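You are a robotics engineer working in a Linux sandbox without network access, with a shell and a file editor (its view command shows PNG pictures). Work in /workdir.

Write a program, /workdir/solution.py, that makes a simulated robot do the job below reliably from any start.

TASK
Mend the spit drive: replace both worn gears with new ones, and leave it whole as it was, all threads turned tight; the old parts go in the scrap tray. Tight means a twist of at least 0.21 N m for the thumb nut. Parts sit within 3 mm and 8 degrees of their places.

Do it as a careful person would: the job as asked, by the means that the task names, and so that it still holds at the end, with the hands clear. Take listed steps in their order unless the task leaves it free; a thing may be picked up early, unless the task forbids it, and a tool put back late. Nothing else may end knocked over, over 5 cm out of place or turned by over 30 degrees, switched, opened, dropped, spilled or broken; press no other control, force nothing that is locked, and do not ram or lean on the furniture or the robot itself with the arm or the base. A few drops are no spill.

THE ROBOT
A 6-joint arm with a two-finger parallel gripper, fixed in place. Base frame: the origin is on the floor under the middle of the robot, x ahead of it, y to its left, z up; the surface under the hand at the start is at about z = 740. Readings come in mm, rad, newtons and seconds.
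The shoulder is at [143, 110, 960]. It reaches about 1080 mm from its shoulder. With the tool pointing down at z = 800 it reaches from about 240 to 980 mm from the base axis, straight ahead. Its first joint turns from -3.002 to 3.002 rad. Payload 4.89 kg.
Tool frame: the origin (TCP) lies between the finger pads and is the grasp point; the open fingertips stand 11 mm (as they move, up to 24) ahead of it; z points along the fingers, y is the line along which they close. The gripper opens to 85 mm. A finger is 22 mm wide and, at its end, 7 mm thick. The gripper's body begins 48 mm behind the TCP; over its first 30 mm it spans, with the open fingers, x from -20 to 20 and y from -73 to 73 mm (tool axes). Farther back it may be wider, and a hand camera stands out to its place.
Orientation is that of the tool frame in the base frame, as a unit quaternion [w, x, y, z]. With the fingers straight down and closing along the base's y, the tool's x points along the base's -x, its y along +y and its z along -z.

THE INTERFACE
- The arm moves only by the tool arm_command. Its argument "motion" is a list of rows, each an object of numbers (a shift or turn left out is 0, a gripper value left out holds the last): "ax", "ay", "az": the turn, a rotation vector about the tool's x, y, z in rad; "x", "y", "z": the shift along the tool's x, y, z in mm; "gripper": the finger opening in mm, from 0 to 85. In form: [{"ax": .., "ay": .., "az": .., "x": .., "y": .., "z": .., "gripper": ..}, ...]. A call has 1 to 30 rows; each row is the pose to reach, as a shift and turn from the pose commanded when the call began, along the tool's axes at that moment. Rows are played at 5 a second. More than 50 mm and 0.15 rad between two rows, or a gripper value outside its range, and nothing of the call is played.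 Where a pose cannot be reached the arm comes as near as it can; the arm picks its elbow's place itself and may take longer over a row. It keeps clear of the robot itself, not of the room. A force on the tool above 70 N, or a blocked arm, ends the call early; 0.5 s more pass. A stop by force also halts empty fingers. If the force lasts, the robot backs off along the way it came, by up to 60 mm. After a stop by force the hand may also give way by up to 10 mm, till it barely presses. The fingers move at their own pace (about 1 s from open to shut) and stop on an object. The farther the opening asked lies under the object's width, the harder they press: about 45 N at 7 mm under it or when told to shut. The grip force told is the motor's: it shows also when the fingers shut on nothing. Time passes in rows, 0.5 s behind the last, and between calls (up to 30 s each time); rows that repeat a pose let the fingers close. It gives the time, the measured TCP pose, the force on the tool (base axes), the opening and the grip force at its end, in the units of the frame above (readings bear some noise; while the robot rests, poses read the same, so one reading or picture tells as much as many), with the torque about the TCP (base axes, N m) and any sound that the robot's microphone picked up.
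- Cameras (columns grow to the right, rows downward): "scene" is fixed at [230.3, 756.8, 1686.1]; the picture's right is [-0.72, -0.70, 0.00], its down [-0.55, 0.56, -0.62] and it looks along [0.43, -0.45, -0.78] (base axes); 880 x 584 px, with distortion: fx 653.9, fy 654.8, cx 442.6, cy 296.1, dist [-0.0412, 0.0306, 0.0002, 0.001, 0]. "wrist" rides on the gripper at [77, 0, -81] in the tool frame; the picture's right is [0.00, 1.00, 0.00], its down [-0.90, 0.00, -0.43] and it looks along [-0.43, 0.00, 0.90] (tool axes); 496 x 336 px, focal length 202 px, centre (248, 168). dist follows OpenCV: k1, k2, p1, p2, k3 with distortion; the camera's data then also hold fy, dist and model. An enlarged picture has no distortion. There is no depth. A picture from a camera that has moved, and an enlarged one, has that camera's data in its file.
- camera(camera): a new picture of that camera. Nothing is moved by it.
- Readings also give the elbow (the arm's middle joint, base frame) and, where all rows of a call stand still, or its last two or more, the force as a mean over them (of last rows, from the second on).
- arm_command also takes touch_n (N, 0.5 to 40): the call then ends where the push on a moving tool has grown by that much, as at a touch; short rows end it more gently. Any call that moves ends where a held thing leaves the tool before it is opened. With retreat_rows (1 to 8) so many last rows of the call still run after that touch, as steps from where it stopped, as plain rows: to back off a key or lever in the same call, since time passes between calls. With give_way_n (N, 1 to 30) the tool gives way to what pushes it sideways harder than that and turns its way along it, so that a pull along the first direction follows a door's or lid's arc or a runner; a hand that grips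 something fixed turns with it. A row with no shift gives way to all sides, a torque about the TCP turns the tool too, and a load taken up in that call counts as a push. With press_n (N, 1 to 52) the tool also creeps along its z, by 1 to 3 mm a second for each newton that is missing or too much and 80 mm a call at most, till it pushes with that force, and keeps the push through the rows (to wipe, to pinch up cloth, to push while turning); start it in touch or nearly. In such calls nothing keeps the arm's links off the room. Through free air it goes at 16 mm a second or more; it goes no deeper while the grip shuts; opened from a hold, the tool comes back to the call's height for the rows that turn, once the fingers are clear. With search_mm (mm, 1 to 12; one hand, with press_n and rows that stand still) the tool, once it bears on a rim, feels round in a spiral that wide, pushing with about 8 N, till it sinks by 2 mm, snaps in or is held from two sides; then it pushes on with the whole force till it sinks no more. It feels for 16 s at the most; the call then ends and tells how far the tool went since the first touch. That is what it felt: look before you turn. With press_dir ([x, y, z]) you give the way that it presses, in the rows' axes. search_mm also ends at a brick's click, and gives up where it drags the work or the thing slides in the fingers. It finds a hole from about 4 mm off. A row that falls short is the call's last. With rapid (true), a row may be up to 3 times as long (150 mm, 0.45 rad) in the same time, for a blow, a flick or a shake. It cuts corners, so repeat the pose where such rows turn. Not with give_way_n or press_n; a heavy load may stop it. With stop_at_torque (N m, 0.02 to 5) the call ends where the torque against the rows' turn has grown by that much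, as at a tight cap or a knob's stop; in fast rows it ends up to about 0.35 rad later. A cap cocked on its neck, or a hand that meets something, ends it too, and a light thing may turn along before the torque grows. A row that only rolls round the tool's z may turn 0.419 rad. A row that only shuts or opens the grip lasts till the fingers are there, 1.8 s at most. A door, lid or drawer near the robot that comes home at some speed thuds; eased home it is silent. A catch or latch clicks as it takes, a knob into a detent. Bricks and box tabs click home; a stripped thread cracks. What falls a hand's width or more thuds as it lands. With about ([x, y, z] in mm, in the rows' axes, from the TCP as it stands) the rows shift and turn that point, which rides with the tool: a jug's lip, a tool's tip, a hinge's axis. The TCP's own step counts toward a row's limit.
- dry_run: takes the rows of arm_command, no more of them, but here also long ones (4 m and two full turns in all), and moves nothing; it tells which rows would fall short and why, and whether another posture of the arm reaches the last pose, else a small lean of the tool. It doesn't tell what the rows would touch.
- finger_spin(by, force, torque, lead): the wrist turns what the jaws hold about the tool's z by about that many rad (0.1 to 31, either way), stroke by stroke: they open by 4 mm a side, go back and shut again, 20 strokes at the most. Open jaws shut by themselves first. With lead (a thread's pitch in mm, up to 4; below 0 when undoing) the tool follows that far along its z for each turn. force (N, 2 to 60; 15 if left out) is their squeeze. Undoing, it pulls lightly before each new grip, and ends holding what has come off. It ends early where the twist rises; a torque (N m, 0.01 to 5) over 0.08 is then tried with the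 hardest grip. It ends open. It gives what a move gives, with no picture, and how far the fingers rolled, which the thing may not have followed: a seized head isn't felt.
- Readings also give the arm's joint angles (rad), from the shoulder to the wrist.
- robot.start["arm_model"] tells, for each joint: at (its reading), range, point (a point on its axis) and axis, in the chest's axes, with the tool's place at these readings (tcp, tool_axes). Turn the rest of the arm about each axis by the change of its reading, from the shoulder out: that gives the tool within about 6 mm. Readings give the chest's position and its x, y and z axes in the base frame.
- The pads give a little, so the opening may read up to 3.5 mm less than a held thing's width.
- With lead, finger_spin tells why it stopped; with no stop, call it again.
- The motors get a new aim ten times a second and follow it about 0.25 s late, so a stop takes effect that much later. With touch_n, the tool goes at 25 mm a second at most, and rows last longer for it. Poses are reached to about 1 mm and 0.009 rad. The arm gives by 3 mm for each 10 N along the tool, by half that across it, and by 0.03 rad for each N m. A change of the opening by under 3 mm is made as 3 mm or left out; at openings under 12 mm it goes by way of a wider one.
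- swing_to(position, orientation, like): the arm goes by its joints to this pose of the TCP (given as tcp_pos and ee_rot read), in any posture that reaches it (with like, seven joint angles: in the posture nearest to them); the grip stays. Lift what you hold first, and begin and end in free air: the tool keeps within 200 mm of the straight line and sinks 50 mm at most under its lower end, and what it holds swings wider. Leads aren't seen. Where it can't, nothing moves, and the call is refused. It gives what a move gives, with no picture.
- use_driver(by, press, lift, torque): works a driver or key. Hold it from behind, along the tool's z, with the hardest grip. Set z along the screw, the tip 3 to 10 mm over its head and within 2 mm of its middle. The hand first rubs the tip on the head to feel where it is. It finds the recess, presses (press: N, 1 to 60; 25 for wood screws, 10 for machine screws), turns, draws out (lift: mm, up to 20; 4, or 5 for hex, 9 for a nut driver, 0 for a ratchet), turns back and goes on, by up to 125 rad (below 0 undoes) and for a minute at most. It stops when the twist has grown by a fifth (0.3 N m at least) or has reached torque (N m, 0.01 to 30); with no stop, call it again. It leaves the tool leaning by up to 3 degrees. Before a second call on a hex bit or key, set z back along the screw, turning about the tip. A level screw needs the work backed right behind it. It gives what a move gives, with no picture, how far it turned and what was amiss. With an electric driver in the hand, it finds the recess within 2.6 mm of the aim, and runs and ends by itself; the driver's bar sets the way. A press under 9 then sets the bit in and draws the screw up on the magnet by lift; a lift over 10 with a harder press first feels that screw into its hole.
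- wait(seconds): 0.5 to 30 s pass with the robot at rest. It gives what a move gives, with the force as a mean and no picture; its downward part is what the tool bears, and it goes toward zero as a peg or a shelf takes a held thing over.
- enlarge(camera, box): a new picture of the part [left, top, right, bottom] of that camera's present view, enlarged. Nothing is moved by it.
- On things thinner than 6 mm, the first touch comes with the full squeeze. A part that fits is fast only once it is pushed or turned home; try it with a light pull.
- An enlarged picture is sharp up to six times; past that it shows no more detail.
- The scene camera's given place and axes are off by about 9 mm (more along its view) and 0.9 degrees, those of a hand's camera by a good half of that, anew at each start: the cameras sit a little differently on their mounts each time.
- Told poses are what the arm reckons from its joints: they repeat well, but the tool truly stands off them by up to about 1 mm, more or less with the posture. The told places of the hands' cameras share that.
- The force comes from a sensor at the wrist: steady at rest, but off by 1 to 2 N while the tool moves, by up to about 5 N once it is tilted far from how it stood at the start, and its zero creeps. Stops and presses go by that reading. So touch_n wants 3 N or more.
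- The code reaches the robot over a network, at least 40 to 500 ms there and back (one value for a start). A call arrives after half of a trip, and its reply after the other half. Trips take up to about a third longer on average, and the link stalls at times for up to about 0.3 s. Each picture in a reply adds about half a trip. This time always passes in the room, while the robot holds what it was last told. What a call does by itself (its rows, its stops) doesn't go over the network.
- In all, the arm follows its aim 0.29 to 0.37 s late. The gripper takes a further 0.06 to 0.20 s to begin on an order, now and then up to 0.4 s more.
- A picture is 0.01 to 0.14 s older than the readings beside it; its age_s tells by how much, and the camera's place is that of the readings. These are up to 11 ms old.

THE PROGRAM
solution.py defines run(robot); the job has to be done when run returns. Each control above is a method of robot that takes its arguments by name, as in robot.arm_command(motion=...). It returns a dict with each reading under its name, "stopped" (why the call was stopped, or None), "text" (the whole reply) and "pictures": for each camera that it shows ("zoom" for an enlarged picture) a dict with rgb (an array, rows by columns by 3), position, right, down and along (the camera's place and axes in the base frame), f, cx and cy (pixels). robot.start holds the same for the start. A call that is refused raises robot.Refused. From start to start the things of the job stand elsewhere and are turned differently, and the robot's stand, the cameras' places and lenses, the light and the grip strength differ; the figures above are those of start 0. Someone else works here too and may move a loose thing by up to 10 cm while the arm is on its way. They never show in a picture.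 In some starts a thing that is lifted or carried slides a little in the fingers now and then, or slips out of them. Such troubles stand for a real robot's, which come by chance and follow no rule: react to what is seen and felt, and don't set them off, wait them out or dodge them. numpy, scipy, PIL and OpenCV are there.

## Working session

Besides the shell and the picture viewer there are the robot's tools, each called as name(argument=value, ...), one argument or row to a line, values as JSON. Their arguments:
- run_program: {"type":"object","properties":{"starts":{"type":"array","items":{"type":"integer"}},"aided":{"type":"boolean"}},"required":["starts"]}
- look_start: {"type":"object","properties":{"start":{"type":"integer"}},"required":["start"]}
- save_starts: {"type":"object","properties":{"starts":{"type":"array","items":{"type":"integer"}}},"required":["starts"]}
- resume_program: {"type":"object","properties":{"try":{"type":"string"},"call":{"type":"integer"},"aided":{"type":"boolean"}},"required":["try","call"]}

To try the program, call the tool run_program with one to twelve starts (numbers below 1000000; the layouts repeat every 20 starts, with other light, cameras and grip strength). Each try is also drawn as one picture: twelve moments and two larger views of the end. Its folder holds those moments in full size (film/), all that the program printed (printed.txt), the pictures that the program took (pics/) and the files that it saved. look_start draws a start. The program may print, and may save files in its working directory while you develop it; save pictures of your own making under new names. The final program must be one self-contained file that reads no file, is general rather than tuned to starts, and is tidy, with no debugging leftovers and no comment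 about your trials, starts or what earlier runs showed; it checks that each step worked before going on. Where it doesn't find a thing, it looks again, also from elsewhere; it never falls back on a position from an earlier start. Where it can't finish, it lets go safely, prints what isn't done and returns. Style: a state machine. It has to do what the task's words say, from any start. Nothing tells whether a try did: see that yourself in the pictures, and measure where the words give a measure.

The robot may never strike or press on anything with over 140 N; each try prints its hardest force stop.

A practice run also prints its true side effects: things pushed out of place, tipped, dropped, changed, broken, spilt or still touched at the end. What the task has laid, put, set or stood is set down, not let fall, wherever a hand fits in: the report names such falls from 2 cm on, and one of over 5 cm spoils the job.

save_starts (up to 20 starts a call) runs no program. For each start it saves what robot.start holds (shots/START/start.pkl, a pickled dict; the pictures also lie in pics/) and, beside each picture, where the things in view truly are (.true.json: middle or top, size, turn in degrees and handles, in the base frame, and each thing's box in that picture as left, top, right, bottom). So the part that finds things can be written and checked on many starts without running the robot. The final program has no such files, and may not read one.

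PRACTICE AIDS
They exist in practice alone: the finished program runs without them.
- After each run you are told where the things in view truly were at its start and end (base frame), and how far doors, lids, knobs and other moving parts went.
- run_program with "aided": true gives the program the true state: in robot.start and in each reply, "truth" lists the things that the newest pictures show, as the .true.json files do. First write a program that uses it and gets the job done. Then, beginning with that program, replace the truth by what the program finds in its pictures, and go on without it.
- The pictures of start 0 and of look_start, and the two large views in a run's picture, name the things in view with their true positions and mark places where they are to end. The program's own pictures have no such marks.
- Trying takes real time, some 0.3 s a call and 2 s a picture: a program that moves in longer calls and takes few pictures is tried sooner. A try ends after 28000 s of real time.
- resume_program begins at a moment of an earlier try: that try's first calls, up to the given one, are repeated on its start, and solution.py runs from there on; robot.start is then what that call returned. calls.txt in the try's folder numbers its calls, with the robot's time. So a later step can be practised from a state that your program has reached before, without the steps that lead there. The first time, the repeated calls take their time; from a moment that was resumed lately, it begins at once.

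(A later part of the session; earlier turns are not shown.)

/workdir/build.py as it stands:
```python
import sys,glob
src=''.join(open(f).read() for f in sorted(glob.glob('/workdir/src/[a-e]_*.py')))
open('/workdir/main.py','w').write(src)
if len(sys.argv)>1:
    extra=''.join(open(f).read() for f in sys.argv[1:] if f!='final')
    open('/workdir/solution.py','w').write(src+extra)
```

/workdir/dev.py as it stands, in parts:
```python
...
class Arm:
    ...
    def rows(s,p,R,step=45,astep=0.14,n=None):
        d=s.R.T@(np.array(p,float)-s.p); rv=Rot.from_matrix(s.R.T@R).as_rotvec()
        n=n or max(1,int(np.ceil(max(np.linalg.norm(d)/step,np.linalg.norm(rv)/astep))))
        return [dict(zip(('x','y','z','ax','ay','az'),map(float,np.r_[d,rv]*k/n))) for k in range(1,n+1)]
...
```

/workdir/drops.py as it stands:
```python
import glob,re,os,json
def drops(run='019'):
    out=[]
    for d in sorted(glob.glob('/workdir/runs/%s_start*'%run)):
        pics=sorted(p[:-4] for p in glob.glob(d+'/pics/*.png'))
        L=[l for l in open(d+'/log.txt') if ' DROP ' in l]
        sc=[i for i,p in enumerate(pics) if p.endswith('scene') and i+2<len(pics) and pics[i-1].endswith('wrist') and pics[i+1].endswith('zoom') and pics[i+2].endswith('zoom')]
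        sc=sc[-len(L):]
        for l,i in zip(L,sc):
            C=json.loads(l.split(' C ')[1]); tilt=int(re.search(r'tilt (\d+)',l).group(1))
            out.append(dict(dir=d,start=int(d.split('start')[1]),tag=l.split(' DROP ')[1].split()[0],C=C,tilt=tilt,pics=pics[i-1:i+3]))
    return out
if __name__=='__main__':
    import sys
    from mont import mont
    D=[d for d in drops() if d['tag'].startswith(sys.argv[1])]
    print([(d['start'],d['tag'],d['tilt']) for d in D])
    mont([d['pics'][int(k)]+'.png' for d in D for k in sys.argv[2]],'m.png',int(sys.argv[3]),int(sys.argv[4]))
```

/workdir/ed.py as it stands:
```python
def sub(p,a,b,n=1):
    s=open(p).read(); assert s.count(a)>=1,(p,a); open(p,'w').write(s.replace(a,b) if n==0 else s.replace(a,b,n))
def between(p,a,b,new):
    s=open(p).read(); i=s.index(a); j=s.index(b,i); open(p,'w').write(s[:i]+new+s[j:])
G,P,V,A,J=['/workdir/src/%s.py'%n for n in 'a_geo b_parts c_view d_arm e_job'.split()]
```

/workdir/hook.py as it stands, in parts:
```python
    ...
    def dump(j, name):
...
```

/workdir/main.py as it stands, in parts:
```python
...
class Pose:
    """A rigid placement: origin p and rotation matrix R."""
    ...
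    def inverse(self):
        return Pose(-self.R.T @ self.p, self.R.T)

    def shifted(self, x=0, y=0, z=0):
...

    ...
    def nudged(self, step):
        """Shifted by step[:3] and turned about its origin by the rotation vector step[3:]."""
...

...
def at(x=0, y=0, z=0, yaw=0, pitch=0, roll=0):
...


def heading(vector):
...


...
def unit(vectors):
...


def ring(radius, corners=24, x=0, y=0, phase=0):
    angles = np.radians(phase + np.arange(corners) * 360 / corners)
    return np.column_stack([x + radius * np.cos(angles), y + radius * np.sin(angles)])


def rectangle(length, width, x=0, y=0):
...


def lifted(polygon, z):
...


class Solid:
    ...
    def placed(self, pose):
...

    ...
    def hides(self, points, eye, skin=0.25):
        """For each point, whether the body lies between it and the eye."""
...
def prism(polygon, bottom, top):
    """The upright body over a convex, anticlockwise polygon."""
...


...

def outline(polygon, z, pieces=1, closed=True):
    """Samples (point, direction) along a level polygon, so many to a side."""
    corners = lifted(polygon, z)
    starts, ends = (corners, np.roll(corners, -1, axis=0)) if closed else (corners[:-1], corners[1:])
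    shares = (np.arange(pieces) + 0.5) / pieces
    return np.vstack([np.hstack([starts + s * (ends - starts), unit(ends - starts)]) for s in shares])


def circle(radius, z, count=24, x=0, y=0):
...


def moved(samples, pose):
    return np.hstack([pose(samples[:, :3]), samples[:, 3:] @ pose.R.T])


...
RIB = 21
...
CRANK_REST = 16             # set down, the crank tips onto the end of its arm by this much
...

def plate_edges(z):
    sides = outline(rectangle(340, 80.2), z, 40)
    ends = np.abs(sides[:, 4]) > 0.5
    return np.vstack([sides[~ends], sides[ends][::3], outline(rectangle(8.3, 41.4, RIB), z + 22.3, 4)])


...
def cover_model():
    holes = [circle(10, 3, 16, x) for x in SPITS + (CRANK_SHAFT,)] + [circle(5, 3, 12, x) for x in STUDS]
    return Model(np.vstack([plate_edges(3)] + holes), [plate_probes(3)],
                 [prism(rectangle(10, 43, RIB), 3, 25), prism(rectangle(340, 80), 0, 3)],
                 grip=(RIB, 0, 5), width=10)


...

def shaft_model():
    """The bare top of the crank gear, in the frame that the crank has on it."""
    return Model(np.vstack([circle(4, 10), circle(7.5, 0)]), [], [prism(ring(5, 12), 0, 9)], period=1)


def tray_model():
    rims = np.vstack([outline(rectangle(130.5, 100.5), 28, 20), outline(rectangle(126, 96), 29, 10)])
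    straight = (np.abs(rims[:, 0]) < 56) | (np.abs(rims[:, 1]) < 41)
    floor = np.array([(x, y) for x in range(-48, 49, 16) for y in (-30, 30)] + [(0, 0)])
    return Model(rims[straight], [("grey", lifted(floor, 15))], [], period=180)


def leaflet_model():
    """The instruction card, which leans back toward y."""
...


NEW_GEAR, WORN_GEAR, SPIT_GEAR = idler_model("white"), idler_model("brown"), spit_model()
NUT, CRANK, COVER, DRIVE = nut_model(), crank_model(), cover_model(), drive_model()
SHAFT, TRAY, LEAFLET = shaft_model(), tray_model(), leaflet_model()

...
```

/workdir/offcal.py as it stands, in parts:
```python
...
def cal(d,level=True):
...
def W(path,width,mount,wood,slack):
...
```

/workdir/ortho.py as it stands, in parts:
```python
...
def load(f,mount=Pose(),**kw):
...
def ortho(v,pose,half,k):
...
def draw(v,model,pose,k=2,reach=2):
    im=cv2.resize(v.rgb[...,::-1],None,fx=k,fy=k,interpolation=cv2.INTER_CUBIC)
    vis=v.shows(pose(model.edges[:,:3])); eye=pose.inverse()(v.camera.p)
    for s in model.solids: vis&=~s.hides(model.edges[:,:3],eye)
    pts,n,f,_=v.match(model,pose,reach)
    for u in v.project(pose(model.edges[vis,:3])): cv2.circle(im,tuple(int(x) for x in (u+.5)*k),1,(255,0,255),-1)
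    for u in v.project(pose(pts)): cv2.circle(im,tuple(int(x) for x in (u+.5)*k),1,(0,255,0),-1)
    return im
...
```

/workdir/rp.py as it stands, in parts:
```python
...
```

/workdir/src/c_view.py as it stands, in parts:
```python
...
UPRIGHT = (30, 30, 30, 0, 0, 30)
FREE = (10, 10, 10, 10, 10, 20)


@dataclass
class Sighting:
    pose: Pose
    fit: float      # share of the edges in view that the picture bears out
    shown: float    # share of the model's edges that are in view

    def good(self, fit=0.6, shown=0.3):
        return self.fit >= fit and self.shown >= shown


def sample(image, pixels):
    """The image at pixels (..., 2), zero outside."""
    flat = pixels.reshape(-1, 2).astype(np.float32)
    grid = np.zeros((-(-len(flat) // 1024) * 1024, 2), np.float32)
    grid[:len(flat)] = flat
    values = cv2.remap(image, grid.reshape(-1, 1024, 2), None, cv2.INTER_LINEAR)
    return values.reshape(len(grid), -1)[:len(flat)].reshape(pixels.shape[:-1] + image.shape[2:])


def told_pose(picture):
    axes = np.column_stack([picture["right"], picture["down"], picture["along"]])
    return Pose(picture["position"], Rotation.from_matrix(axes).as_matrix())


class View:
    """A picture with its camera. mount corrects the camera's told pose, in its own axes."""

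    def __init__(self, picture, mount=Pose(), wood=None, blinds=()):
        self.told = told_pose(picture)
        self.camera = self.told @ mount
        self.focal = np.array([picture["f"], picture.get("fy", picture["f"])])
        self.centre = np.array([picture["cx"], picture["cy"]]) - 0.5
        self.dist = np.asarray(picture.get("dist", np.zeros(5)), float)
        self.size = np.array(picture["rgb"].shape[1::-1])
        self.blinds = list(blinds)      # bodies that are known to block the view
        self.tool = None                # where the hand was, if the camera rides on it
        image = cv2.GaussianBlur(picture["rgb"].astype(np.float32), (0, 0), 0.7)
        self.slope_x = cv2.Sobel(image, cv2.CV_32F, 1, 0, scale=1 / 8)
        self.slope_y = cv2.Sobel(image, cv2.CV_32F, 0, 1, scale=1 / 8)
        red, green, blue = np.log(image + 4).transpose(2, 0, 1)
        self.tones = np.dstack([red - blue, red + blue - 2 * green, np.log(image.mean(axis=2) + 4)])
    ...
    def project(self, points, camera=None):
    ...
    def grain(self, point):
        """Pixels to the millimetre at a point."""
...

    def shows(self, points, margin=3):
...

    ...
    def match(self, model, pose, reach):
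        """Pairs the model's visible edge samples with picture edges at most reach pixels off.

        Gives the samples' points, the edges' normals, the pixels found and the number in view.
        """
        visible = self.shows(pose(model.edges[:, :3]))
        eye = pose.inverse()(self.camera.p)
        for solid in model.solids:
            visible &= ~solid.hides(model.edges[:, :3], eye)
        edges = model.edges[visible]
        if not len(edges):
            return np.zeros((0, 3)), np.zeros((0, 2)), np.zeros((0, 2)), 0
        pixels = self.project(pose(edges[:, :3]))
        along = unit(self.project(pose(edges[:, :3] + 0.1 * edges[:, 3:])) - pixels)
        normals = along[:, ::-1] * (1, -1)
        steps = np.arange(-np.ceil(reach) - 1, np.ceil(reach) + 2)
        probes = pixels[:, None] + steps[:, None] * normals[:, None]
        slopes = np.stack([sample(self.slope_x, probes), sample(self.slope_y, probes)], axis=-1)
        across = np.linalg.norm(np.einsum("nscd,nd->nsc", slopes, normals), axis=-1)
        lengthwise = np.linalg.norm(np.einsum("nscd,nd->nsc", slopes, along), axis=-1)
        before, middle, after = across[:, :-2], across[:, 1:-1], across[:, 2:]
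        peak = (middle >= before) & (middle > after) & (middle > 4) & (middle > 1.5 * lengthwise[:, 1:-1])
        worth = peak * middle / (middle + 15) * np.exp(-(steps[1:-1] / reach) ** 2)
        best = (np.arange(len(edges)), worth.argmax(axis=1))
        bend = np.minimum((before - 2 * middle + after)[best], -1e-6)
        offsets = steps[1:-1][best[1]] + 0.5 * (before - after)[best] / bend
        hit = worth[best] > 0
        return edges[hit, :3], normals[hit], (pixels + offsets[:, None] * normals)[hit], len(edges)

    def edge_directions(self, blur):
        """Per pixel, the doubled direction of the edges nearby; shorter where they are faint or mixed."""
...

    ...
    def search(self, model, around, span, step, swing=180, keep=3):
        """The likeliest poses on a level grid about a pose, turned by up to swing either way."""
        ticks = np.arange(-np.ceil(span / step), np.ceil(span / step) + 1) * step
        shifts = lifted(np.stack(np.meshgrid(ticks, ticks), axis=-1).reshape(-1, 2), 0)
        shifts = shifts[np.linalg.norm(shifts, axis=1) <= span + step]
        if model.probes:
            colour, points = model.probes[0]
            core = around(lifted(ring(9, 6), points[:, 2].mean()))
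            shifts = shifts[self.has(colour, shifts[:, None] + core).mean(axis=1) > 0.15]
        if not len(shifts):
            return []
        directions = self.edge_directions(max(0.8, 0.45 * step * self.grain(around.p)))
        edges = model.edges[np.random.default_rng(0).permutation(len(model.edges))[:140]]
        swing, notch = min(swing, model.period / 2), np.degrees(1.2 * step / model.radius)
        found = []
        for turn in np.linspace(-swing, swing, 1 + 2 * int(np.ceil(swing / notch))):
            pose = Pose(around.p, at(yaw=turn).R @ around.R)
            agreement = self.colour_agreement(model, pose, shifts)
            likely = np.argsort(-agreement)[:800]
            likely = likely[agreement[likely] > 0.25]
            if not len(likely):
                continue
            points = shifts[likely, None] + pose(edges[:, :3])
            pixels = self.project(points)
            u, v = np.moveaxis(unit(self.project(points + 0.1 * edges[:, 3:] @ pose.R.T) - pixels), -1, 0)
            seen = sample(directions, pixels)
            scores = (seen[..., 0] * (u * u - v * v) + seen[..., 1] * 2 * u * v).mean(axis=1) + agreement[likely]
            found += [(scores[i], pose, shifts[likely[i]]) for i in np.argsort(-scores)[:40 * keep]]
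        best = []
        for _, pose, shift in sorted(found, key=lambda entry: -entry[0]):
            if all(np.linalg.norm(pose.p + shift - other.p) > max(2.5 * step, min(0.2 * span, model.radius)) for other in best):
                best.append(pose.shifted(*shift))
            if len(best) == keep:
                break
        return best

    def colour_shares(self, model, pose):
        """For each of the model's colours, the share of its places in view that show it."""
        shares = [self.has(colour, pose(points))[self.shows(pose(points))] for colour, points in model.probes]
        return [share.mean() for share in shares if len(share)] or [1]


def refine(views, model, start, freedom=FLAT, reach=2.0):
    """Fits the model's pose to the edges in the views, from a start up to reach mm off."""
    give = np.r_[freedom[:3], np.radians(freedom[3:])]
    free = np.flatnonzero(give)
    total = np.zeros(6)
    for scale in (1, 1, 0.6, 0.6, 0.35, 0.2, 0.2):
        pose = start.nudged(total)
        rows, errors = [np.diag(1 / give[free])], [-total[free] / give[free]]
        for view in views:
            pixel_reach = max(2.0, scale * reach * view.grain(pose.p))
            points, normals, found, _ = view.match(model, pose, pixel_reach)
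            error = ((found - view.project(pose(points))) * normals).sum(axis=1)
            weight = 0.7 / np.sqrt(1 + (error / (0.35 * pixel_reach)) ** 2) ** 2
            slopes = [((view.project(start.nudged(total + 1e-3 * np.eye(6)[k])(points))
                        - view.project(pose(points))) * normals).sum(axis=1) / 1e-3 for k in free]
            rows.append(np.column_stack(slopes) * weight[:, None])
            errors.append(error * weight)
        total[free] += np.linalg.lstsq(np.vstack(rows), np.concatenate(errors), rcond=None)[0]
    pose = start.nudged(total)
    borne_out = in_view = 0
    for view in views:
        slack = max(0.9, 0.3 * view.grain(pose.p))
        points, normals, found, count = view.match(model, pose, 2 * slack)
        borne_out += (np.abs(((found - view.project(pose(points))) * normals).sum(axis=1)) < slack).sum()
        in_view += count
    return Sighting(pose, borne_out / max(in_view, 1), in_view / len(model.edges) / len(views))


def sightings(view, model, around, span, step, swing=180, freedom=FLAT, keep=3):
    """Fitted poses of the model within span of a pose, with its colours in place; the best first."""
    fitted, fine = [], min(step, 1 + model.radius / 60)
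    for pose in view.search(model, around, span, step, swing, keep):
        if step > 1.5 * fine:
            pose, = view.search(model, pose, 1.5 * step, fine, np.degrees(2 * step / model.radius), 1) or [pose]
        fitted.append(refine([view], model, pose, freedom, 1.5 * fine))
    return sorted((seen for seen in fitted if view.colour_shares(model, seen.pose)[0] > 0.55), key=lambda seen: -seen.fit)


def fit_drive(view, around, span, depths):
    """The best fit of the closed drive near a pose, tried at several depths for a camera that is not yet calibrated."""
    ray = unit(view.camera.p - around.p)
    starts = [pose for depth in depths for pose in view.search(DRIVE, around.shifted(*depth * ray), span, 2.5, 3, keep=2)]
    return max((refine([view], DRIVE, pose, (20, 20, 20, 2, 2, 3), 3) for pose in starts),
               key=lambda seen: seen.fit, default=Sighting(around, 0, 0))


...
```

```bash
cd /workdir; cp -r src src_bak018; python3 - <<'E'
from ed import *
sub(G,'''def moved(samples, pose):''','''def uprights(polygon, bottom, top):
    """Samples along the upright lines over some level points."""
    count = max(1, round((top - bottom) / 3.5))
    heights = bottom + (top - bottom) * (np.arange(count) + 0.5) / count
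    return np.array([(x, y, z, 0, 0, 1) for x, y in polygon for z in heights])


def moved(samples, pose):''')
sub(G,'''def ring(radius''','''def turn_between(start, end, share=1):
    """The shortest rotation that takes one direction to another, or a share of it."""
    axis = np.cross(start, end)
    angle = np.arctan2(np.linalg.norm(axis), np.dot(start, end))
    return Rotation.from_rotvec(share * angle * unit(axis + (1e-7, 0, 0))).as_matrix()


def ring(radius''')
between(P,'''@dataclass
class Model:''','''def plate_edges''','''@dataclass
class Model:
    """What a thing looks like and how it is held, in a frame at the middle of its foot."""
    edges: np.ndarray           # samples (point, direction) of its edges
    probes: list                # (colour, points) that show on it
    solids: list                # its bulk
    rounds: list = ()           # (y, radius, bottom, top) of its round bodies
    period: float = 360         # the turn after which it looks the same
    grip: tuple = (0, 0, 0)     # where the fingertips end when they hold it upright
    width: float = 0            # what the fingers then read
    round: bool = False         # whether it can be gripped from any side
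    holds: list = ()            # (middle, width, headings) of all the ways to pinch it
    rests: list = ()            # (up, regrips to go, leeway) of its stable attitudes, the upright one first
    middle: np.ndarray = field(init=False)
    radius: float = field(init=False)
    surface: np.ndarray = field(init=False)     # points all over it
    surround: np.ndarray = field(init=False)    # points just outside it

    def __post_init__(self):
        points = self.edges[:, :3]
        self.middle = (points.min(axis=0) + points.max(axis=0)) / 2
        self.radius = np.linalg.norm((points - self.middle)[:, :2], axis=1).max()
        self.surface = points[::max(1, len(points) // 100)]
        ways = lifted(ring(1, 16), 0)
        self.surround = points[(points @ ways.T).argmax(axis=0)] + ways * (8 + self.radius / 10)

    def seen_from(self, eye):
        """The edge samples that show from a point in the model's frame, with the outlines of its round bodies."""
        edges = [self.edges]
        for y, radius, bottom, top in self.rounds:
            aside = np.degrees(np.arccos(radius / max(np.hypot(eye[0], eye[1] - y), radius)))
            flanks = [ring(radius, 1, 0, y, heading(eye[:2] - (0, y)) + side * aside)[0] for side in (1, -1)]
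            edges.append(uprights(flanks, bottom, top))
        edges = np.vstack(edges)
        edges = edges[np.abs((unit(eye - edges[:, :3]) * edges[:, 3:]).sum(axis=1)) < 0.8]
        for solid in self.solids:
            edges = edges[~solid.hides(edges[:, :3], eye)]
        return edges

    def lowest(self, pose):
        return pose(self.edges[:, :3])[:, 2].min()


def toothed(teeth, root, z):
    """Edge samples round a gear's teeth at one height."""
    flank = np.array([(root, 1.9), (root + 3.75, 1.86), (root + 6.35, 0.7)])
    next_root = at(yaw=360 / teeth)((root, -1.9, 0))[:2]
    tooth = outline(np.vstack([flank * (1, -1), flank[::-1], next_root]), z, closed=False)
    return np.vstack([moved(tooth, at(yaw=k * 360 / teeth)) for k in range(teeth)])


def tipped(angle, toward=0):
    """The direction that lies so far off z."""
    return at(yaw=toward, pitch=angle).R[:, 2]


def idler_model(colour):
    tooth = prism(np.array([(10, -1.9), (18, -1.9), (20.6, -0.7), (20.6, 0.7), (18, 1.9), (10, 1.9)]), 0, 10)
    edges = [toothed(12, 14.25, 10), toothed(12, 14.25, 0), uprights(ring(20.6, 12), 0, 10),
             circle(8, 24), circle(4.2, 24, 16), circle(4.2, 0, 16)]
    between_teeth = range(15, 360, 30)
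    return Model(np.vstack(edges), [(colour, lifted(np.vstack([ring(12, 12), ring(17, 12)]), 7))],
                 [prism(ring(8, 12), 9, 24), prism(ring(14.25, 12), 0, 10)]
                 + [tooth.placed(at(yaw=30 * k)) for k in range(12)],
                 rounds=[(0, 8, 10, 24)], period=30, grip=(0, 0, 12.6), width=15.4, round=True,
                 holds=[((0, 0, 18), 15.4, between_teeth), ((0, 0, 5), 40.2, between_teeth)],
                 rests=[(tipped(0), 0, 40)] + [(tipped(angle, toward), 1, 12) for angle in (90, 131) for toward in between_teeth])


def spit_model():
    return Model(np.vstack([toothed(16, 20.25, 10), circle(7.5, 45)]), [("brass", lifted(ring(16, 12), 10))],
                 [prism(ring(9, 12), 9, 43.5)], period=22.5, grip=(0, 0, 34), width=17.5, round=True)


def nut_model():
    rim, flats = ring(15.05, 12), range(15, 360, 30)
    edges = [outline(rim, 16, 3), outline(rim, 5, 3), circle(4.3, 16, 16), circle(7.5, 0), circle(4.3, 0, 16)]
    return Model(np.vstack(edges), [("black", lifted(ring(10, 12), 12))], [prism(rim, 5, 16), prism(ring(7.5, 12), 0, 6)],
                 rounds=[(0, 14.8, 5, 16), (0, 7.5, 0, 5)], period=30, grip=(0, 0, 3), width=28.8, round=True,
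                 holds=[((0, 0, 10.5), 28.8, flats)],
                 rests=[(tipped(0), 0, 25), (tipped(180), 2, 25)] + [(tipped(90, toward), 1, 12) for toward in flats])


def crank_model():
    arm = [outline(np.array([(6.6, -11), (6.6, -55), (-6.6, -55), (-6.6, -11)]), z, 6, closed=False) for z in (12.5, 16.5)]
    edges = [circle(11.5, 18), circle(11.9, 0), circle(5.8, 0, 16), circle(6, 53, 16, y=-48), circle(8.9, 50, y=-48)]
    return Model(np.vstack(edges + arm),
                 [("grey", np.vstack([lifted(ring(6, 8), 15), [(0, y, 15) for y in (-16, -20, -24)]]))],
                 [prism(ring(11.5, 12), 0, 18), prism(ring(8.9, 12, y=-48), 16, 50), prism(ring(6, 8, y=-48), 49, 53),
                  prism(rectangle(13.2, 50, y=-30), 12.5, 16.5)],
                 rounds=[(0, 11.9, 0, 18), (-48, 8.9, 17, 50)], grip=(0, 0, 2.6), width=24,
                 holds=[((0, 0, 8), 24, range(0, 360, 30)), ((0, -48, 36), 17.6, range(0, 360, 30))],
                 rests=[(tipped(CRANK_REST, 90), 0, 20), (tipped(90, 3), 1, 15), (tipped(90, 177), 1, 15), (tipped(147, 90), 2, 5)])


''')
sub(P,'''                 grip=(RIB, 0, 5), width=10)''','''                 grip=(RIB, 0, 5), width=10, holds=[((RIB, 0, 15), 10, (0, 180))], rests=[(tipped(0), 0, 10)])''')
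between(P,"def shaft_model","def tray_model","")
sub(P,"SHAFT, TRAY, LEAFLET = shaft_model(), tray_model(), leaflet_model()","TRAY, LEAFLET = tray_model(), leaflet_model()")
sub(V,'''        visible = self.shows(pose(model.edges[:, :3]))
        eye = pose.inverse()(self.camera.p)
        for solid in model.solids:
            visible &= ~solid.hides(model.edges[:, :3], eye)
        edges = model.edges[visible]
''','''        edges = model.seen_from(pose.inverse()(self.camera.p))
        edges = edges[self.shows(pose(edges[:, :3]))]
''')
sub(V,'''        edges = model.edges[np.random.default_rng(0).permutation(len(model.edges))[:140]]
''','''        edges = some(model.edges, 140)
''')
sub(V,'''def told_pose''','''def some(rows, count):
    return rows[np.random.default_rng(0).permutation(len(rows))[:count]]


def told_pose''')
sub(V,'''    def colour_shares(self''','''    def search_attitudes(self, model, point, span, keep=24):
        """The likeliest poses, any way up, of a thing whose middle lies within span of the line of sight to a point."""
        step = 1.2 + model.radius / 30
        facing, distance = turn_between((0, 0, 1), unit(self.camera.p - point)), np.linalg.norm(self.camera.p - point)
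        shifts = disc(span, step) @ facing.T
        slides = self.project(point + shifts) - self.project(point)
        directions = self.edge_directions(max(0.8, 0.45 * step * self.grain(point)))
        (colour, probes), found = model.probes[0], []
        tint = cv2.GaussianBlur(self.colours[colour], (0, 0), max(0.8, self.grain(point)))
        spins = [facing @ at(yaw=spin).R for spin in np.arange(0, 360, np.degrees(1.5 * step / model.radius))]
        for way in model.aspects():
            edges = model.seen_from(model.middle + distance * way)
            count, edges, turned = len(edges), some(edges, 90), turn_between(way, (0, 0, 1))
            for spin in spins:
                pose = Pose(point, spin @ turned) @ Pose(-model.middle)
                agreement = sample(tint, slides[:, None] + self.project(pose(probes))).mean(axis=1)
                likely = np.argsort(-agreement)[:150]
                likely = likely[agreement[likely] > 0.3]
                if len(likely):
                    pixels = self.project(pose(edges[:, :3]))
                    along = unit(self.project(pose(edges[:, :3] + 0.1 * edges[:, 3:])) - pixels)
                    scores = alignment(sample(directions, slides[likely, None] + pixels), along) * np.sqrt(count / 150)
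                    scores += 0.3 * agreement[likely]
                    found.append((scores.max(), pose.shifted(*shifts[likely[scores.argmax()]])))
        best = []
        for _, pose in sorted(found, key=lambda entry: -entry[0]):
            if not any(model.alike(pose, other) for other in best):
                best.append(pose)
            if len(best) == keep:
                break
        return best

    def colour_shares(self''')
sub(V,'''        ticks = np.arange(-np.ceil(span / step), np.ceil(span / step) + 1) * step
        shifts = lifted(np.stack(np.meshgrid(ticks, ticks), axis=-1).reshape(-1, 2), 0)
        shifts = shifts[np.linalg.norm(shifts, axis=1) <= span + step]
''','''        shifts = disc(span, step)
''')
sub(V,'''            u, v = np.moveaxis(unit(self.project(points + 0.1 * edges[:, 3:] @ pose.R.T) - pixels), -1, 0)
            seen = sample(directions, pixels)
            scores = (seen[..., 0] * (u * u - v * v) + seen[..., 1] * 2 * u * v).mean(axis=1) + agreement[likely]
''','''            along = unit(self.project(points + 0.1 * edges[:, 3:] @ pose.R.T) - pixels)
            scores = alignment(sample(directions, pixels), along) + agreement[likely]
''')
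sub(V,'''def told_pose''','''def alignment(doubled, along):
    """How well doubled edge directions of a picture agree with a model's, as a mean over its samples."""
    u, v = np.moveaxis(along, -1, 0)
    return (doubled[..., 0] * (u * u - v * v) + doubled[..., 1] * 2 * u * v).mean(axis=-1)


def told_pose''')
sub(G,'''def outline(polygon''','''def disc(radius, step):
    """The level grid points within a radius."""
    ticks = np.arange(-np.ceil(radius / step), np.ceil(radius / step) + 1) * step
    points = np.stack(np.meshgrid(ticks, ticks), axis=-1).reshape(-1, 2)
    return lifted(points[np.linalg.norm(points, axis=1) <= radius + step], 0)


def outline(polygon''')
sub(P,'''    def lowest(self''','''    def aspects(self):
        """Directions from which the thing looks different."""
        return [tipped(angle, toward) for angle in range(0, 181, 15) for toward in
                np.linspace(0, self.period, 1 + int(np.sin(np.radians(angle)) * (2.5 if self.round else 23)), endpoint=False)]

    def alike(self, a, b):
        """Whether two poses are much the same, apart from a round thing's turn about its axis."""
        axes = [2] if self.round else [1, 2]
        return np.linalg.norm(a(self.middle) - b(self.middle)) < 6 and (a.R * b.R).sum(axis=0)[axes].min() > 0.97

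    def lowest(self''')
sub(V,'''    def good(self, fit=0.6, shown=0.3):
        return self.fit >= fit and self.shown >= shown
''','''    def good(self, fit=0.6, shown=0.3):
        return self.fit >= fit and self.shown >= shown

    @property
    def worth(self):
        """What it explains of the picture, less what it claims in vain."""
        return (self.fit - 0.4) * np.sqrt(self.shown)
''')
sub(V,'''FREE = (10, 10, 10, 10, 10, 20)
''','''FREE = (10, 10, 10, 10, 10, 20)
LOOSE = (20, 20, 20, 25, 25, 25)
''')
sub(V,'''def fit_drive(''','''def fit_in_depth(views, model, guesses):
    """Fits to two views of poses that were guessed from the first alone; the best first."""
    fitted = []
    for guess in guesses:
        ray = unit(guess(model.middle) - views[0].camera.p)
        starts = [guess.shifted(*depth * ray) for depth in range(-36, 37, 3)]
        starts.sort(key=lambda pose: -judge(views[1:], model, pose, 1.2).fit)
        fitted += [refine(views, model, pose, LOOSE, 3) for pose in starts[:2]]
    return sorted(fitted, key=lambda seen: -seen.worth)


def fit_drive(''')
between(V,'''    pose = start.nudged(total)
    borne_out''','''def sightings''','''    return judge(views, model, start.nudged(total))


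def judge(views, model, pose, slack=0.3):
    """How well the views bear out the model's edges, to within slack mm."""
    borne_out = in_view = 0
    for view in views:
        pixel_slack = max(0.9, slack * view.grain(pose.p))
        points, normals, found, count = view.match(model, pose, 2 * pixel_slack)
        borne_out += (np.abs(((found - view.project(pose(points))) * normals).sum(axis=1)) < pixel_slack).sum()
        in_view += count
    return Sighting(pose, borne_out / max(in_view, 1), in_view / len(model.edges) / len(views))


''')
sub('/workdir/ortho.py','''    vis=v.shows(pose(model.edges[:,:3])); eye=pose.inverse()(v.camera.p)
    for s in model.solids: vis&=~s.hides(model.edges[:,:3],eye)
''','''    E=model.seen_from(pose.inverse()(v.camera.p)); E=E[v.shows(pose(E[:,:3]))]
''')
sub('/workdir/ortho.py',"model.edges[vis,:3]","E[:,:3]")
E
python3 build.py
cat > t7.py <<'E'
from offcal import *
from drops import drops
import sys,time
rng=np.random.default_rng(int(sys.argv[2]) if len(sys.argv)>2 else 0)
M={'cran':CRANK,'nut0':NUT,'nut1':NUT,'gear':NEW_GEAR}; ims=[]; keep={}
for d in drops():
    if not d['tag'].startswith(sys.argv[1]): continue
    if (d['start'],d['tag']) in [(1,'nut0'),(1,'nut1'),(16,'nut1'),(17,'nut0'),(17,'nut1'),(18,'nut1')]: continue
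    m,dr,wood,slack=cal(d['dir']); model=M[d['tag'][:4]]
    vs=[W(p,85,m,wood,slack) for p in d['pics'][2:]]
    t=time.time(); pt=np.array(d['C'])+rng.uniform(-8,8,3)
    g=vs[0].search_attitudes(model,pt,25); t1=time.time()-t
    f=[refine(vs[:1],model,p,LOOSE,3.5) for p in g]; order=np.argsort([-s.worth for s in f]); f=[f[i] for i in order]
    top=[]
    for s in f:
        if not any(model.alike(s.pose,o) for o in top): top.append(s.pose)
    r=fit_in_depth(vs,model,top[:5]); b=r[0]; o=next((s for s in r if not model.alike(s.pose,b.pose)),None)
    print(d['start'],d['tag'],'true',d['tilt'],'| one: rank',order[0],'%.0f fit %.2f'%(f[0].pose.tilt,f[0].fit),'| two: %.0f fit %.2f w %.2f low %.1f'%(b.pose.tilt,b.fit,b.worth,model.lowest(b.pose)-dr.p[2]),'up',b.pose.R[2].round(2).tolist(),'| next',o and '%.0f %.2f'%(o.pose.tilt,o.worth),'t %.1f %.1f'%(t1,time.time()-t),flush=True)
    ims.append(draw(vs[1],model,b.pose,1)); keep[d['start'],d['tag']]=(b.pose.p,b.pose.R)
pickle.dump(keep,open('poses_%s.pkl'%sys.argv[1],'wb'))
while len(ims)%4: ims.append(ims[0]*0)
cv2.imwrite('m.png',np.vstack([np.hstack([cv2.resize(x,(496,336)) for x in ims[i:i+4]]) for i in range(0,len(ims),4)]))
E
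python3 t7.py crank
```

```text
1 crank true 16 | one: rank 1 16 fit 0.75 | two: 16 fit 0.75 w 0.28 low -1.5 up [-0.01, 0.27, 0.96] | next 118 -0.14 t 9.7 10.7
10 crank true 90 | one: rank 6 91 fit 0.69 | two: 91 fit 0.60 w 0.16 low -0.0 up [1.0, 0.06, -0.02] | next 92 -0.02 t 6.0 7.0
11 crank true 90 | one: rank 9 81 fit 0.59 | two: 89 fit 0.52 w 0.10 low -0.1 up [-1.0, 0.08, 0.01] | next 81 -0.04 t 8.6 9.6
16 crank true 90 | one: rank 13 88 fit 0.75 | two: 88 fit 0.56 w 0.12 low 0.5 up [1.0, 0.09, 0.03] | next 91 0.06 t 6.8 7.8
17 crank true 176 | one: rank 3 175 fit 0.85 | two: 175 fit 0.82 w 0.32 low -0.7 up [0.06, 0.06, -1.0] | next 176 0.11 t 10.8 11.9
18 crank true 147 | one: rank 20 147 fit 0.77 | two: 147 fit 0.77 w 0.30 low -1.4 up [0.1, -0.53, -0.84] | next 158 -0.00 t 10.9 12.0
19 crank true 90 | one: rank 13 93 fit 0.66 | two: 90 fit 0.69 w 0.23 low -0.3 up [1.0, 0.06, -0.0] | next 81 -0.02 t 8.6 9.6
9 crank true 90 | one: rank 23 73 fit 0.59 | two: 90 fit 0.58 w 0.14 low -0.4 up [1.0, 0.06, -0.0] | next 73 0.05 t 6.7 7.6
```

View /workdir/m.png

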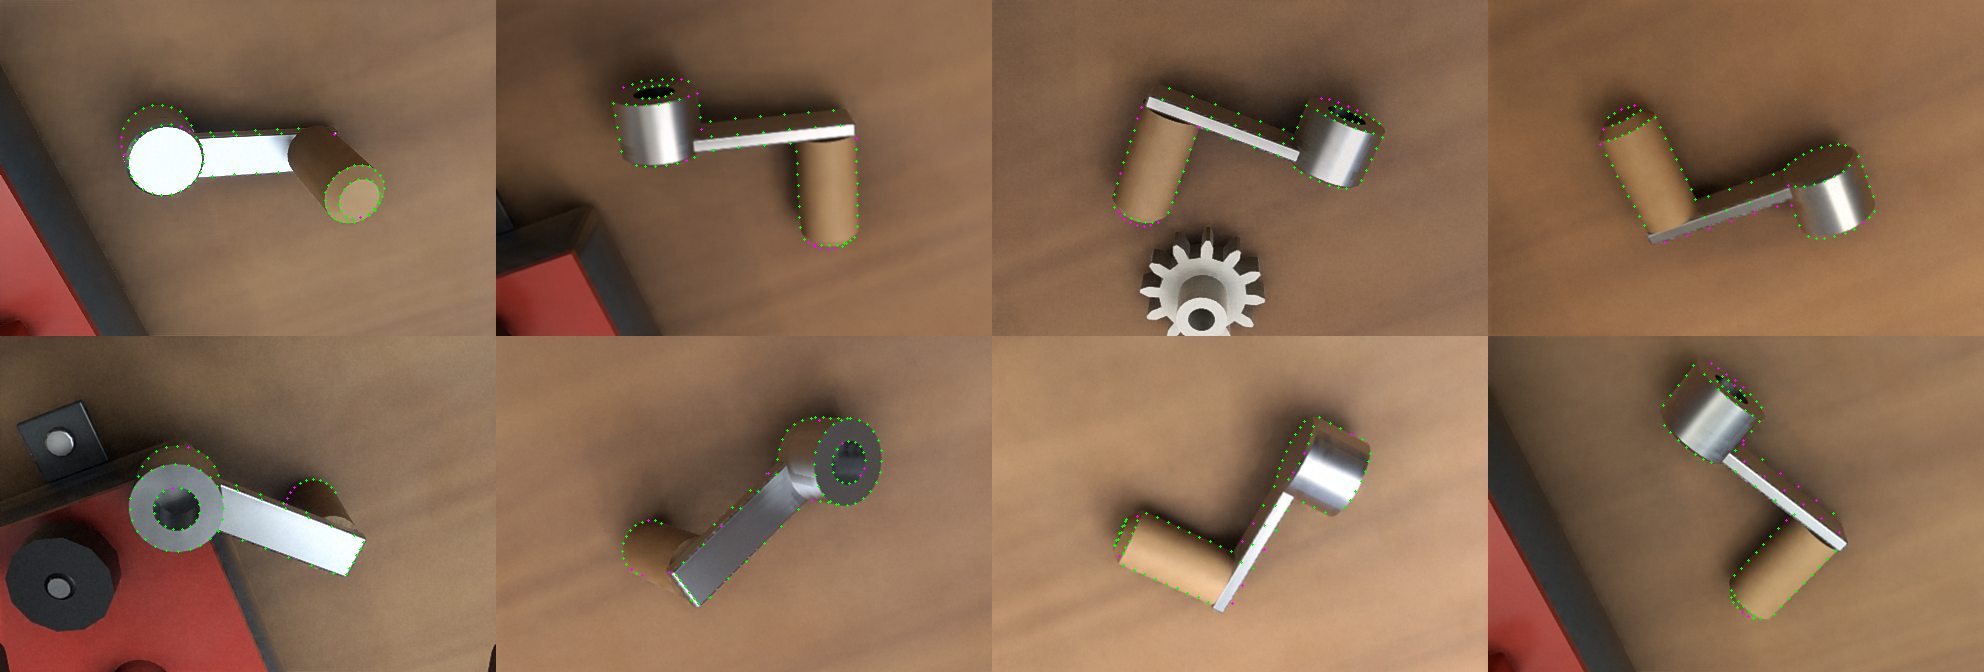

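```bash
cd /workdir; python3 t7.py nut; cat > dims4.py <<'E'
from offcal import *
from drops import drops
def cases(tag):
    K=pickle.load(open('poses_%s.pkl'%tag,'rb')); out=[]
    for d in drops():
        if (d['start'],d['tag']) in K:
            m,dr,wood,slack=cal(d['dir']); out.append([[W(p,85,m,wood,slack) for p in d['pics'][2:]],Pose(*K[d['start'],d['tag']])])
    return out
def fit(make,d,C,names):
    d=np.array(d,float); names=names.split()
    def score(d,refit=False):
        M=make(d); tot=0
        for c in C:
            if refit: c[1]=refine(c[0],M,c[1],LOOSE,1.5).pose
            for v in c[0]:
                pts,n,f,cnt=v.match(M,c[1],3.5); e=((f-v.project(c[1](pts)))*n).sum(1)
                tot+=np.exp(-(e/1.0)**2).sum()/cnt
        return tot/len(C)/2
    for it,steps in enumerate(((-1,-.5,0,.5,1),(-.5,-.25,0,.25,.5),(-.3,-.15,0,.15,.3))):
        score(d,True)
        for k in range(len(d)):
            s=[score(d+x*np.eye(len(d))[k]) for x in steps]; d[k]+=steps[int(np.argmax(s))]
        print(dict(zip(names,d.round(2).tolist())),'%.3f'%score(d,True),flush=True)
def crank(d):
    rt,rh,zb,rb,w,z0,z1,ye,L,rk,zk,rc,zc=d
    arm=[outline(np.array([(x,-11),(x,-ye)]),z,12,closed=False) for z in (z0,z1) for x in (w,-w)]+[outline(np.array([(w,-ye),(-w,-ye)]),z,3,closed=False) for z in (z0,z1)]
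    e=[circle(rt,18),circle(rh,zb),circle(rb,zb,16),circle(rc,zc,16,y=-L),circle(rk,zk,y=-L)]
    return Model(np.vstack(e+arm),[],[prism(ring(min(rt,rh)-.1,12),zb,18),prism(ring(rk-.1,12,y=-L),z1,zk),prism(ring(rc,8,y=-L),zk-1,zc),prism(rectangle(2*w,ye-5,y=-(ye+5)/2),z0,z1)],rounds=[(0,rh,zb,18),(-L,rk,z1+1,zk)])
fit(crank,[11.5,11.9,0,5.8,6.6,12.5,16.5,55,48,8.9,50,6,53],cases('crank'),'rt rh zb rb w z0 z1 ye L rk zk rc zc')
def nut(d):
    z5,rb,z0,rh=d; rim=ring(15.05,12)
    return Model(np.vstack([outline(rim,16,3),outline(rim,z5,3),circle(4.3,16,16),circle(rb,z0),circle(rh,z0,16)]),[],[prism(rim,z5,16),prism(ring(rb,12),z0,6)],rounds=[(0,14.8,z5,16),(0,rb,z0,5)])
fit(nut,[5,7.5,0,4.3],cases('nut'),'z5 rb z0 rh')
E
python3 dims4.py
```

```text
10 nut0 true 0 | one: rank 5 1 fit 0.94 | two: 0 fit 0.95 w 0.40 low 44.7 up [-0.01, -0.0, 1.0] | next 180 0.12 t 1.0 1.8
10 nut1 true 90 | one: rank 4 80 fit 0.75 | two: 91 fit 0.77 w 0.25 low -0.9 up [0.91, -0.41, -0.01] | next 80 0.05 t 0.9 1.7
11 nut0 true 0 | one: rank 0 0 fit 0.99 | two: 0 fit 0.98 w 0.42 low 0.7 up [-0.0, 0.0, 1.0] | next 180 0.14 t 1.1 2.0
11 nut1 true 180 | one: rank 17 178 fit 0.75 | two: 180 fit 0.74 w 0.29 low 0.1 up [-0.0, 0.01, -1.0] | next 0 0.28 t 1.2 2.1
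16 nut0 true 0 | one: rank 1 0 fit 0.96 | two: 0 fit 0.96 w 0.41 low 0.4 up [-0.0, 0.0, 1.0] | next 180 0.14 t 1.0 1.9
18 nut0 true 180 | one: rank 3 179 fit 0.73 | two: 179 fit 0.74 w 0.29 low 0.5 up [-0.01, -0.01, -1.0] | next 0 0.28 t 1.0 2.0
19 nut0 true 0 | one: rank 4 1 fit 0.91 | two: 0 fit 0.96 w 0.41 low 36.9 up [0.0, 0.0, 1.0] | next 180 0.13 t 1.0 1.9
19 nut1 true 0 | one: rank 0 0 fit 0.99 | two: 0 fit 0.97 w 0.42 low 0.0 up [-0.0, -0.0, 1.0] | next 180 0.15 t 1.0 1.9
9 nut0 true 180 | one: rank 0 179 fit 0.73 | two: 179 fit 0.73 w 0.28 low 0.1 up [-0.01, 0.01, -1.0] | next 1 0.27 t 1.1 2.0
9 nut1 true 90 | one: rank 12 90 fit 0.92 | two: 90 fit 0.87 w 0.31 low -1.4 up [0.99, 0.13, -0.0] | next 179 0.27 t 1.0 1.9
{'rt': 11.5, 'rh': 11.9, 'zb': 0.0, 'rb': 5.8, 'w': 6.6, 'z0': 13.0, 'z1': 16.5, 'ye': 55.5, 'L': 48.0, 'rk': 8.9, 'zk': 50.0, 'rc': 6.0, 'zc': 53.0} 0.568
{'rt': 11.5, 'rh': 11.9, 'zb': 0.0, 'rb': 6.05, 'w': 6.6, 'z0': 13.0, 'z1': 16.5, 'ye': 55.75, 'L': 48.0, 'rk': 8.9, 'zk': 49.75, 'rc': 6.0, 'zc': 52.75} 0.597
{'rt': 11.5, 'rh': 11.9, 'zb': 0.0, 'rb': 6.05, 'w': 6.6, 'z0': 13.0, 'z1': 16.5, 'ye': 55.75, 'L': 48.0, 'rk': 8.9, 'zk': 49.6, 'rc': 6.0, 'zc': 52.6} 0.604
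{'z5': 5.0, 'rb': 8.0, 'z0': 0.0, 'rh': 4.3} 0.831
{'z5': 5.0, 'rb': 8.0, 'z0': 0.0, 'rh': 4.3} 0.831
{'z5': 5.0, 'rb': 8.0, 'z0': 0.0, 'rh': 4.15} 0.833
```

```bash
cd /workdir; python3 - <<'E'
from ed import *
sub(P,"circle(7.5, 0), circle(4.3, 0, 16)]","circle(8, 0), circle(4.3, 0, 16)]")
sub(P,"prism(ring(7.5, 12), 0, 6)]","prism(ring(8, 12), 0, 6)]")
sub(P,"(0, 7.5, 0, 5)]","(0, 8, 0, 5)]")
between(P,"    arm = [outline(np.array([(6.6","    return Model(np.vstack(edges + arm)",'''    arm = [outline(np.array(side), z, pieces, closed=False) for z in (13, 16.5) for side, pieces in
           (([(6.6, -11), (6.6, -56)], 14), ([(-6.6, -11), (-6.6, -56)], 14), ([(6.6, -56), (-6.6, -56)], 3))]
    edges = [circle(11.5, 18), circle(11.9, 0), circle(6, 0, 12), circle(6, 52.7, 12, y=-48), circle(8.9, 49.7, 20, y=-48)]
''')
sub(P,"prism(ring(8.9, 12, y=-48), 16, 50), prism(ring(6, 8, y=-48), 49, 53),","prism(ring(8.9, 12, y=-48), 16, 49.7), prism(ring(6, 8, y=-48), 49, 52.7),")
sub(P,"prism(rectangle(13.2, 50, y=-30), 12.5, 16.5)]","prism(rectangle(13.2, 50, y=-31), 13, 16.5)]")
E
python3 build.py; (python3 t7.py crank 1 > a.txt &  python3 t7.py nut 1 | cut -c1-150; python3 t7.py gear 1 | cut -c1-150; wait; cat a.txt | cut -c1-150)
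```

```text
10 nut0 true 0 | one: rank 1 1 fit 0.94 | two: 0 fit 0.95 w 0.40 low 44.7 up [-0.01, -0.0, 1.0] | next 180 0.12 t 1.0 2.1
10 nut1 true 90 | one: rank 3 80 fit 0.77 | two: 91 fit 0.77 w 0.25 low -1.2 up [0.92, -0.4, -0.01] | next 80 0.05 t 1.0 1.7
11 nut0 true 0 | one: rank 0 0 fit 0.99 | two: 0 fit 0.98 w 0.42 low 0.7 up [-0.0, 0.0, 1.0] | next 180 0.14 t 1.1 2.0
11 nut1 true 180 | one: rank 0 180 fit 0.87 | two: 180 fit 0.88 w 0.41 low 0.1 up [-0.0, 0.0, -1.0] | next 0 0.28 t 1.2 2.2
16 nut0 true 0 | one: rank 0 0 fit 0.96 | two: 0 fit 0.96 w 0.41 low 0.4 up [-0.0, 0.0, 1.0] | next 179 0.14 t 0.9 1.7
18 nut0 true 180 | one: rank 0 180 fit 0.91 | two: 180 fit 0.90 w 0.42 low 0.6 up [-0.0, -0.0, -1.0] | next 0 0.28 t 1.1 2.0
19 nut0 true 0 | one: rank 2 1 fit 0.91 | two: 0 fit 0.94 w 0.40 low 36.9 up [0.0, 0.0, 1.0] | next 180 0.13 t 0.9 1.6
19 nut1 true 0 | one: rank 0 0 fit 0.99 | two: 0 fit 0.97 w 0.42 low 0.0 up [-0.0, -0.0, 1.0] | next 180 0.15 t 0.9 1.9
9 nut0 true 180 | one: rank 0 179 fit 0.89 | two: 180 fit 0.87 w 0.40 low 0.1 up [-0.01, 0.0, -1.0] | next 1 0.28 t 1.0 1.9
9 nut1 true 90 | one: rank 0 90 fit 0.92 | two: 90 fit 0.88 w 0.31 low -1.5 up [0.99, 0.13, -0.0] | next 80 0.06 t 1.0 1.9
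1 gear0 true 0 | one: rank 0 0 fit 0.94 | two: 0 fit 0.91 w 0.39 low -0.7 up [-0.0, -0.0, 1.0] | next 180 0.28 t 1.8 3.4
1 gear1 true 0 | one: rank 3 0 fit 0.93 | two: 0 fit 0.91 w 0.40 low -0.0 up [-0.0, -0.0, 1.0] | next 180 0.29 t 1.6 3.2
10 gear0 true 131 | one: rank 1 130 fit 0.82 | two: 130 fit 0.82 w 0.31 low 0.3 up [0.54, 0.54, -0.65] | next 50 0.13 t 1.8 3.3
10 gear1 true 131 | one: rank 0 131 fit 0.92 | two: 131 fit 0.87 w 0.34 low -0.2 up [0.73, -0.21, -0.65] | next 49 0.14 t 1.7 3.1
11 gear0 true 0 | one: rank 0 0 fit 0.94 | two: 0 fit 0.90 w 0.38 low 36.8 up [-0.0, -0.0, 1.0] | next 180 0.28 t 1.7 3.3
11 gear1 true 0 | one: rank 1 0 fit 0.91 | two: 0 fit 0.89 w 0.38 low -0.3 up [-0.0, -0.0, 1.0] | next 180 0.27 t 1.6 3.1
16 gear0 true 0 | one: rank 0 0 fit 0.91 | two: 0 fit 0.91 w 0.39 low 37.2 up [-0.0, -0.01, 1.0] | next 180 0.25 t 1.6 3.2
16 gear1 true 0 | one: rank 0 0 fit 0.93 | two: 0 fit 0.89 w 0.38 low -0.1 up [-0.0, -0.0, 1.0] | next 180 0.29 t 1.5 2.8
17 gear0 true 0 | one: rank 0 0 fit 0.92 | two: 0 fit 0.91 w 0.40 low 36.9 up [-0.0, -0.0, 1.0] | next 180 0.27 t 1.4 2.7
17 gear1 true 0 | one: rank 3 0 fit 0.93 | two: 0 fit 0.90 w 0.39 low 0.1 up [-0.0, -0.0, 1.0] | next 169 -0.00 t 1.4 2.7
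18 gear0 true 28 | one: rank 1 28 fit 0.86 | two: 28 fit 0.86 w 0.37 low 37.1 up [0.32, 0.33, 0.89] | next 152 0.21 t 1.6 2.9
19 gear0 true 0 | one: rank 0 0 fit 0.87 | two: 0 fit 0.83 w 0.34 low 0.0 up [-0.0, -0.0, 1.0] | next 180 0.26 t 1.7 3.2
19 gear1 true 131 | one: rank 0 131 fit 0.85 | two: 131 fit 0.79 w 0.27 low -0.4 up [0.73, 0.21, -0.66] | next 49 0.09 t 1.5 3.0
9 gear0 true 0 | one: rank 0 0 fit 0.94 | two: 0 fit 0.93 w 0.41 low 36.7 up [-0.0, -0.0, 1.0] | next 134 -0.08 t 1.6 3.2
9 gear1 true 0 | one: rank 1 0 fit 0.93 | two: 0 fit 0.90 w 0.39 low 0.5 up [-0.0, -0.0, 1.0] | next 164 -0.04 t 1.6 3.3
1 crank true 16 | one: rank 8 31 fit 0.62 | two: 16 fit 0.61 w 0.17 low -1.3 up [-0.01, 0.27, 0.96] | next 34 -0.13 t 9.3 10.5
10 crank true 90 | one: rank 3 87 fit 0.78 | two: 89 fit 0.64 w 0.19 low 0.2 up [1.0, 0.08, 0.01] | next 88 0.09 t 7.5 8.7
11 crank true 90 | one: rank 6 77 fit 0.63 | two: 77 fit 0.46 w 0.05 low -3.2 up [-0.94, 0.25, 0.23] | next 77 0.02 t 7.8 8.9
16 crank true 90 | one: rank 18 88 fit 0.66 | two: 90 fit 0.56 w 0.13 low -0.5 up [1.0, 0.08, -0.01] | next 91 -0.03 t 7.7 8.7
17 crank true 176 | one: rank 14 174 fit 0.77 | two: 175 fit 0.84 w 0.35 low -1.5 up [0.04, 0.08, -1.0] | next 145 -0.08 t 10.3 11.4
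18 crank true 147 | one: rank 9 156 fit 0.87 | two: 148 fit 0.75 w 0.29 low -1.6 up [0.11, -0.53, -0.84] | next 177 -0.04 t 10.4 11.4
19 crank true 90 | one: rank 2 76 fit 0.64 | two: 81 fit 0.46 w 0.05 low -0.8 up [0.98, 0.1, 0.17] | next 76 -0.01 t 7.3 8.4
9 crank true 90 | one: rank 2 74 fit 0.69 | two: 74 fit 0.61 w 0.16 low -13.1 up [0.93, 0.25, 0.27] | next 74 0.15 t 7.1 8.2
```

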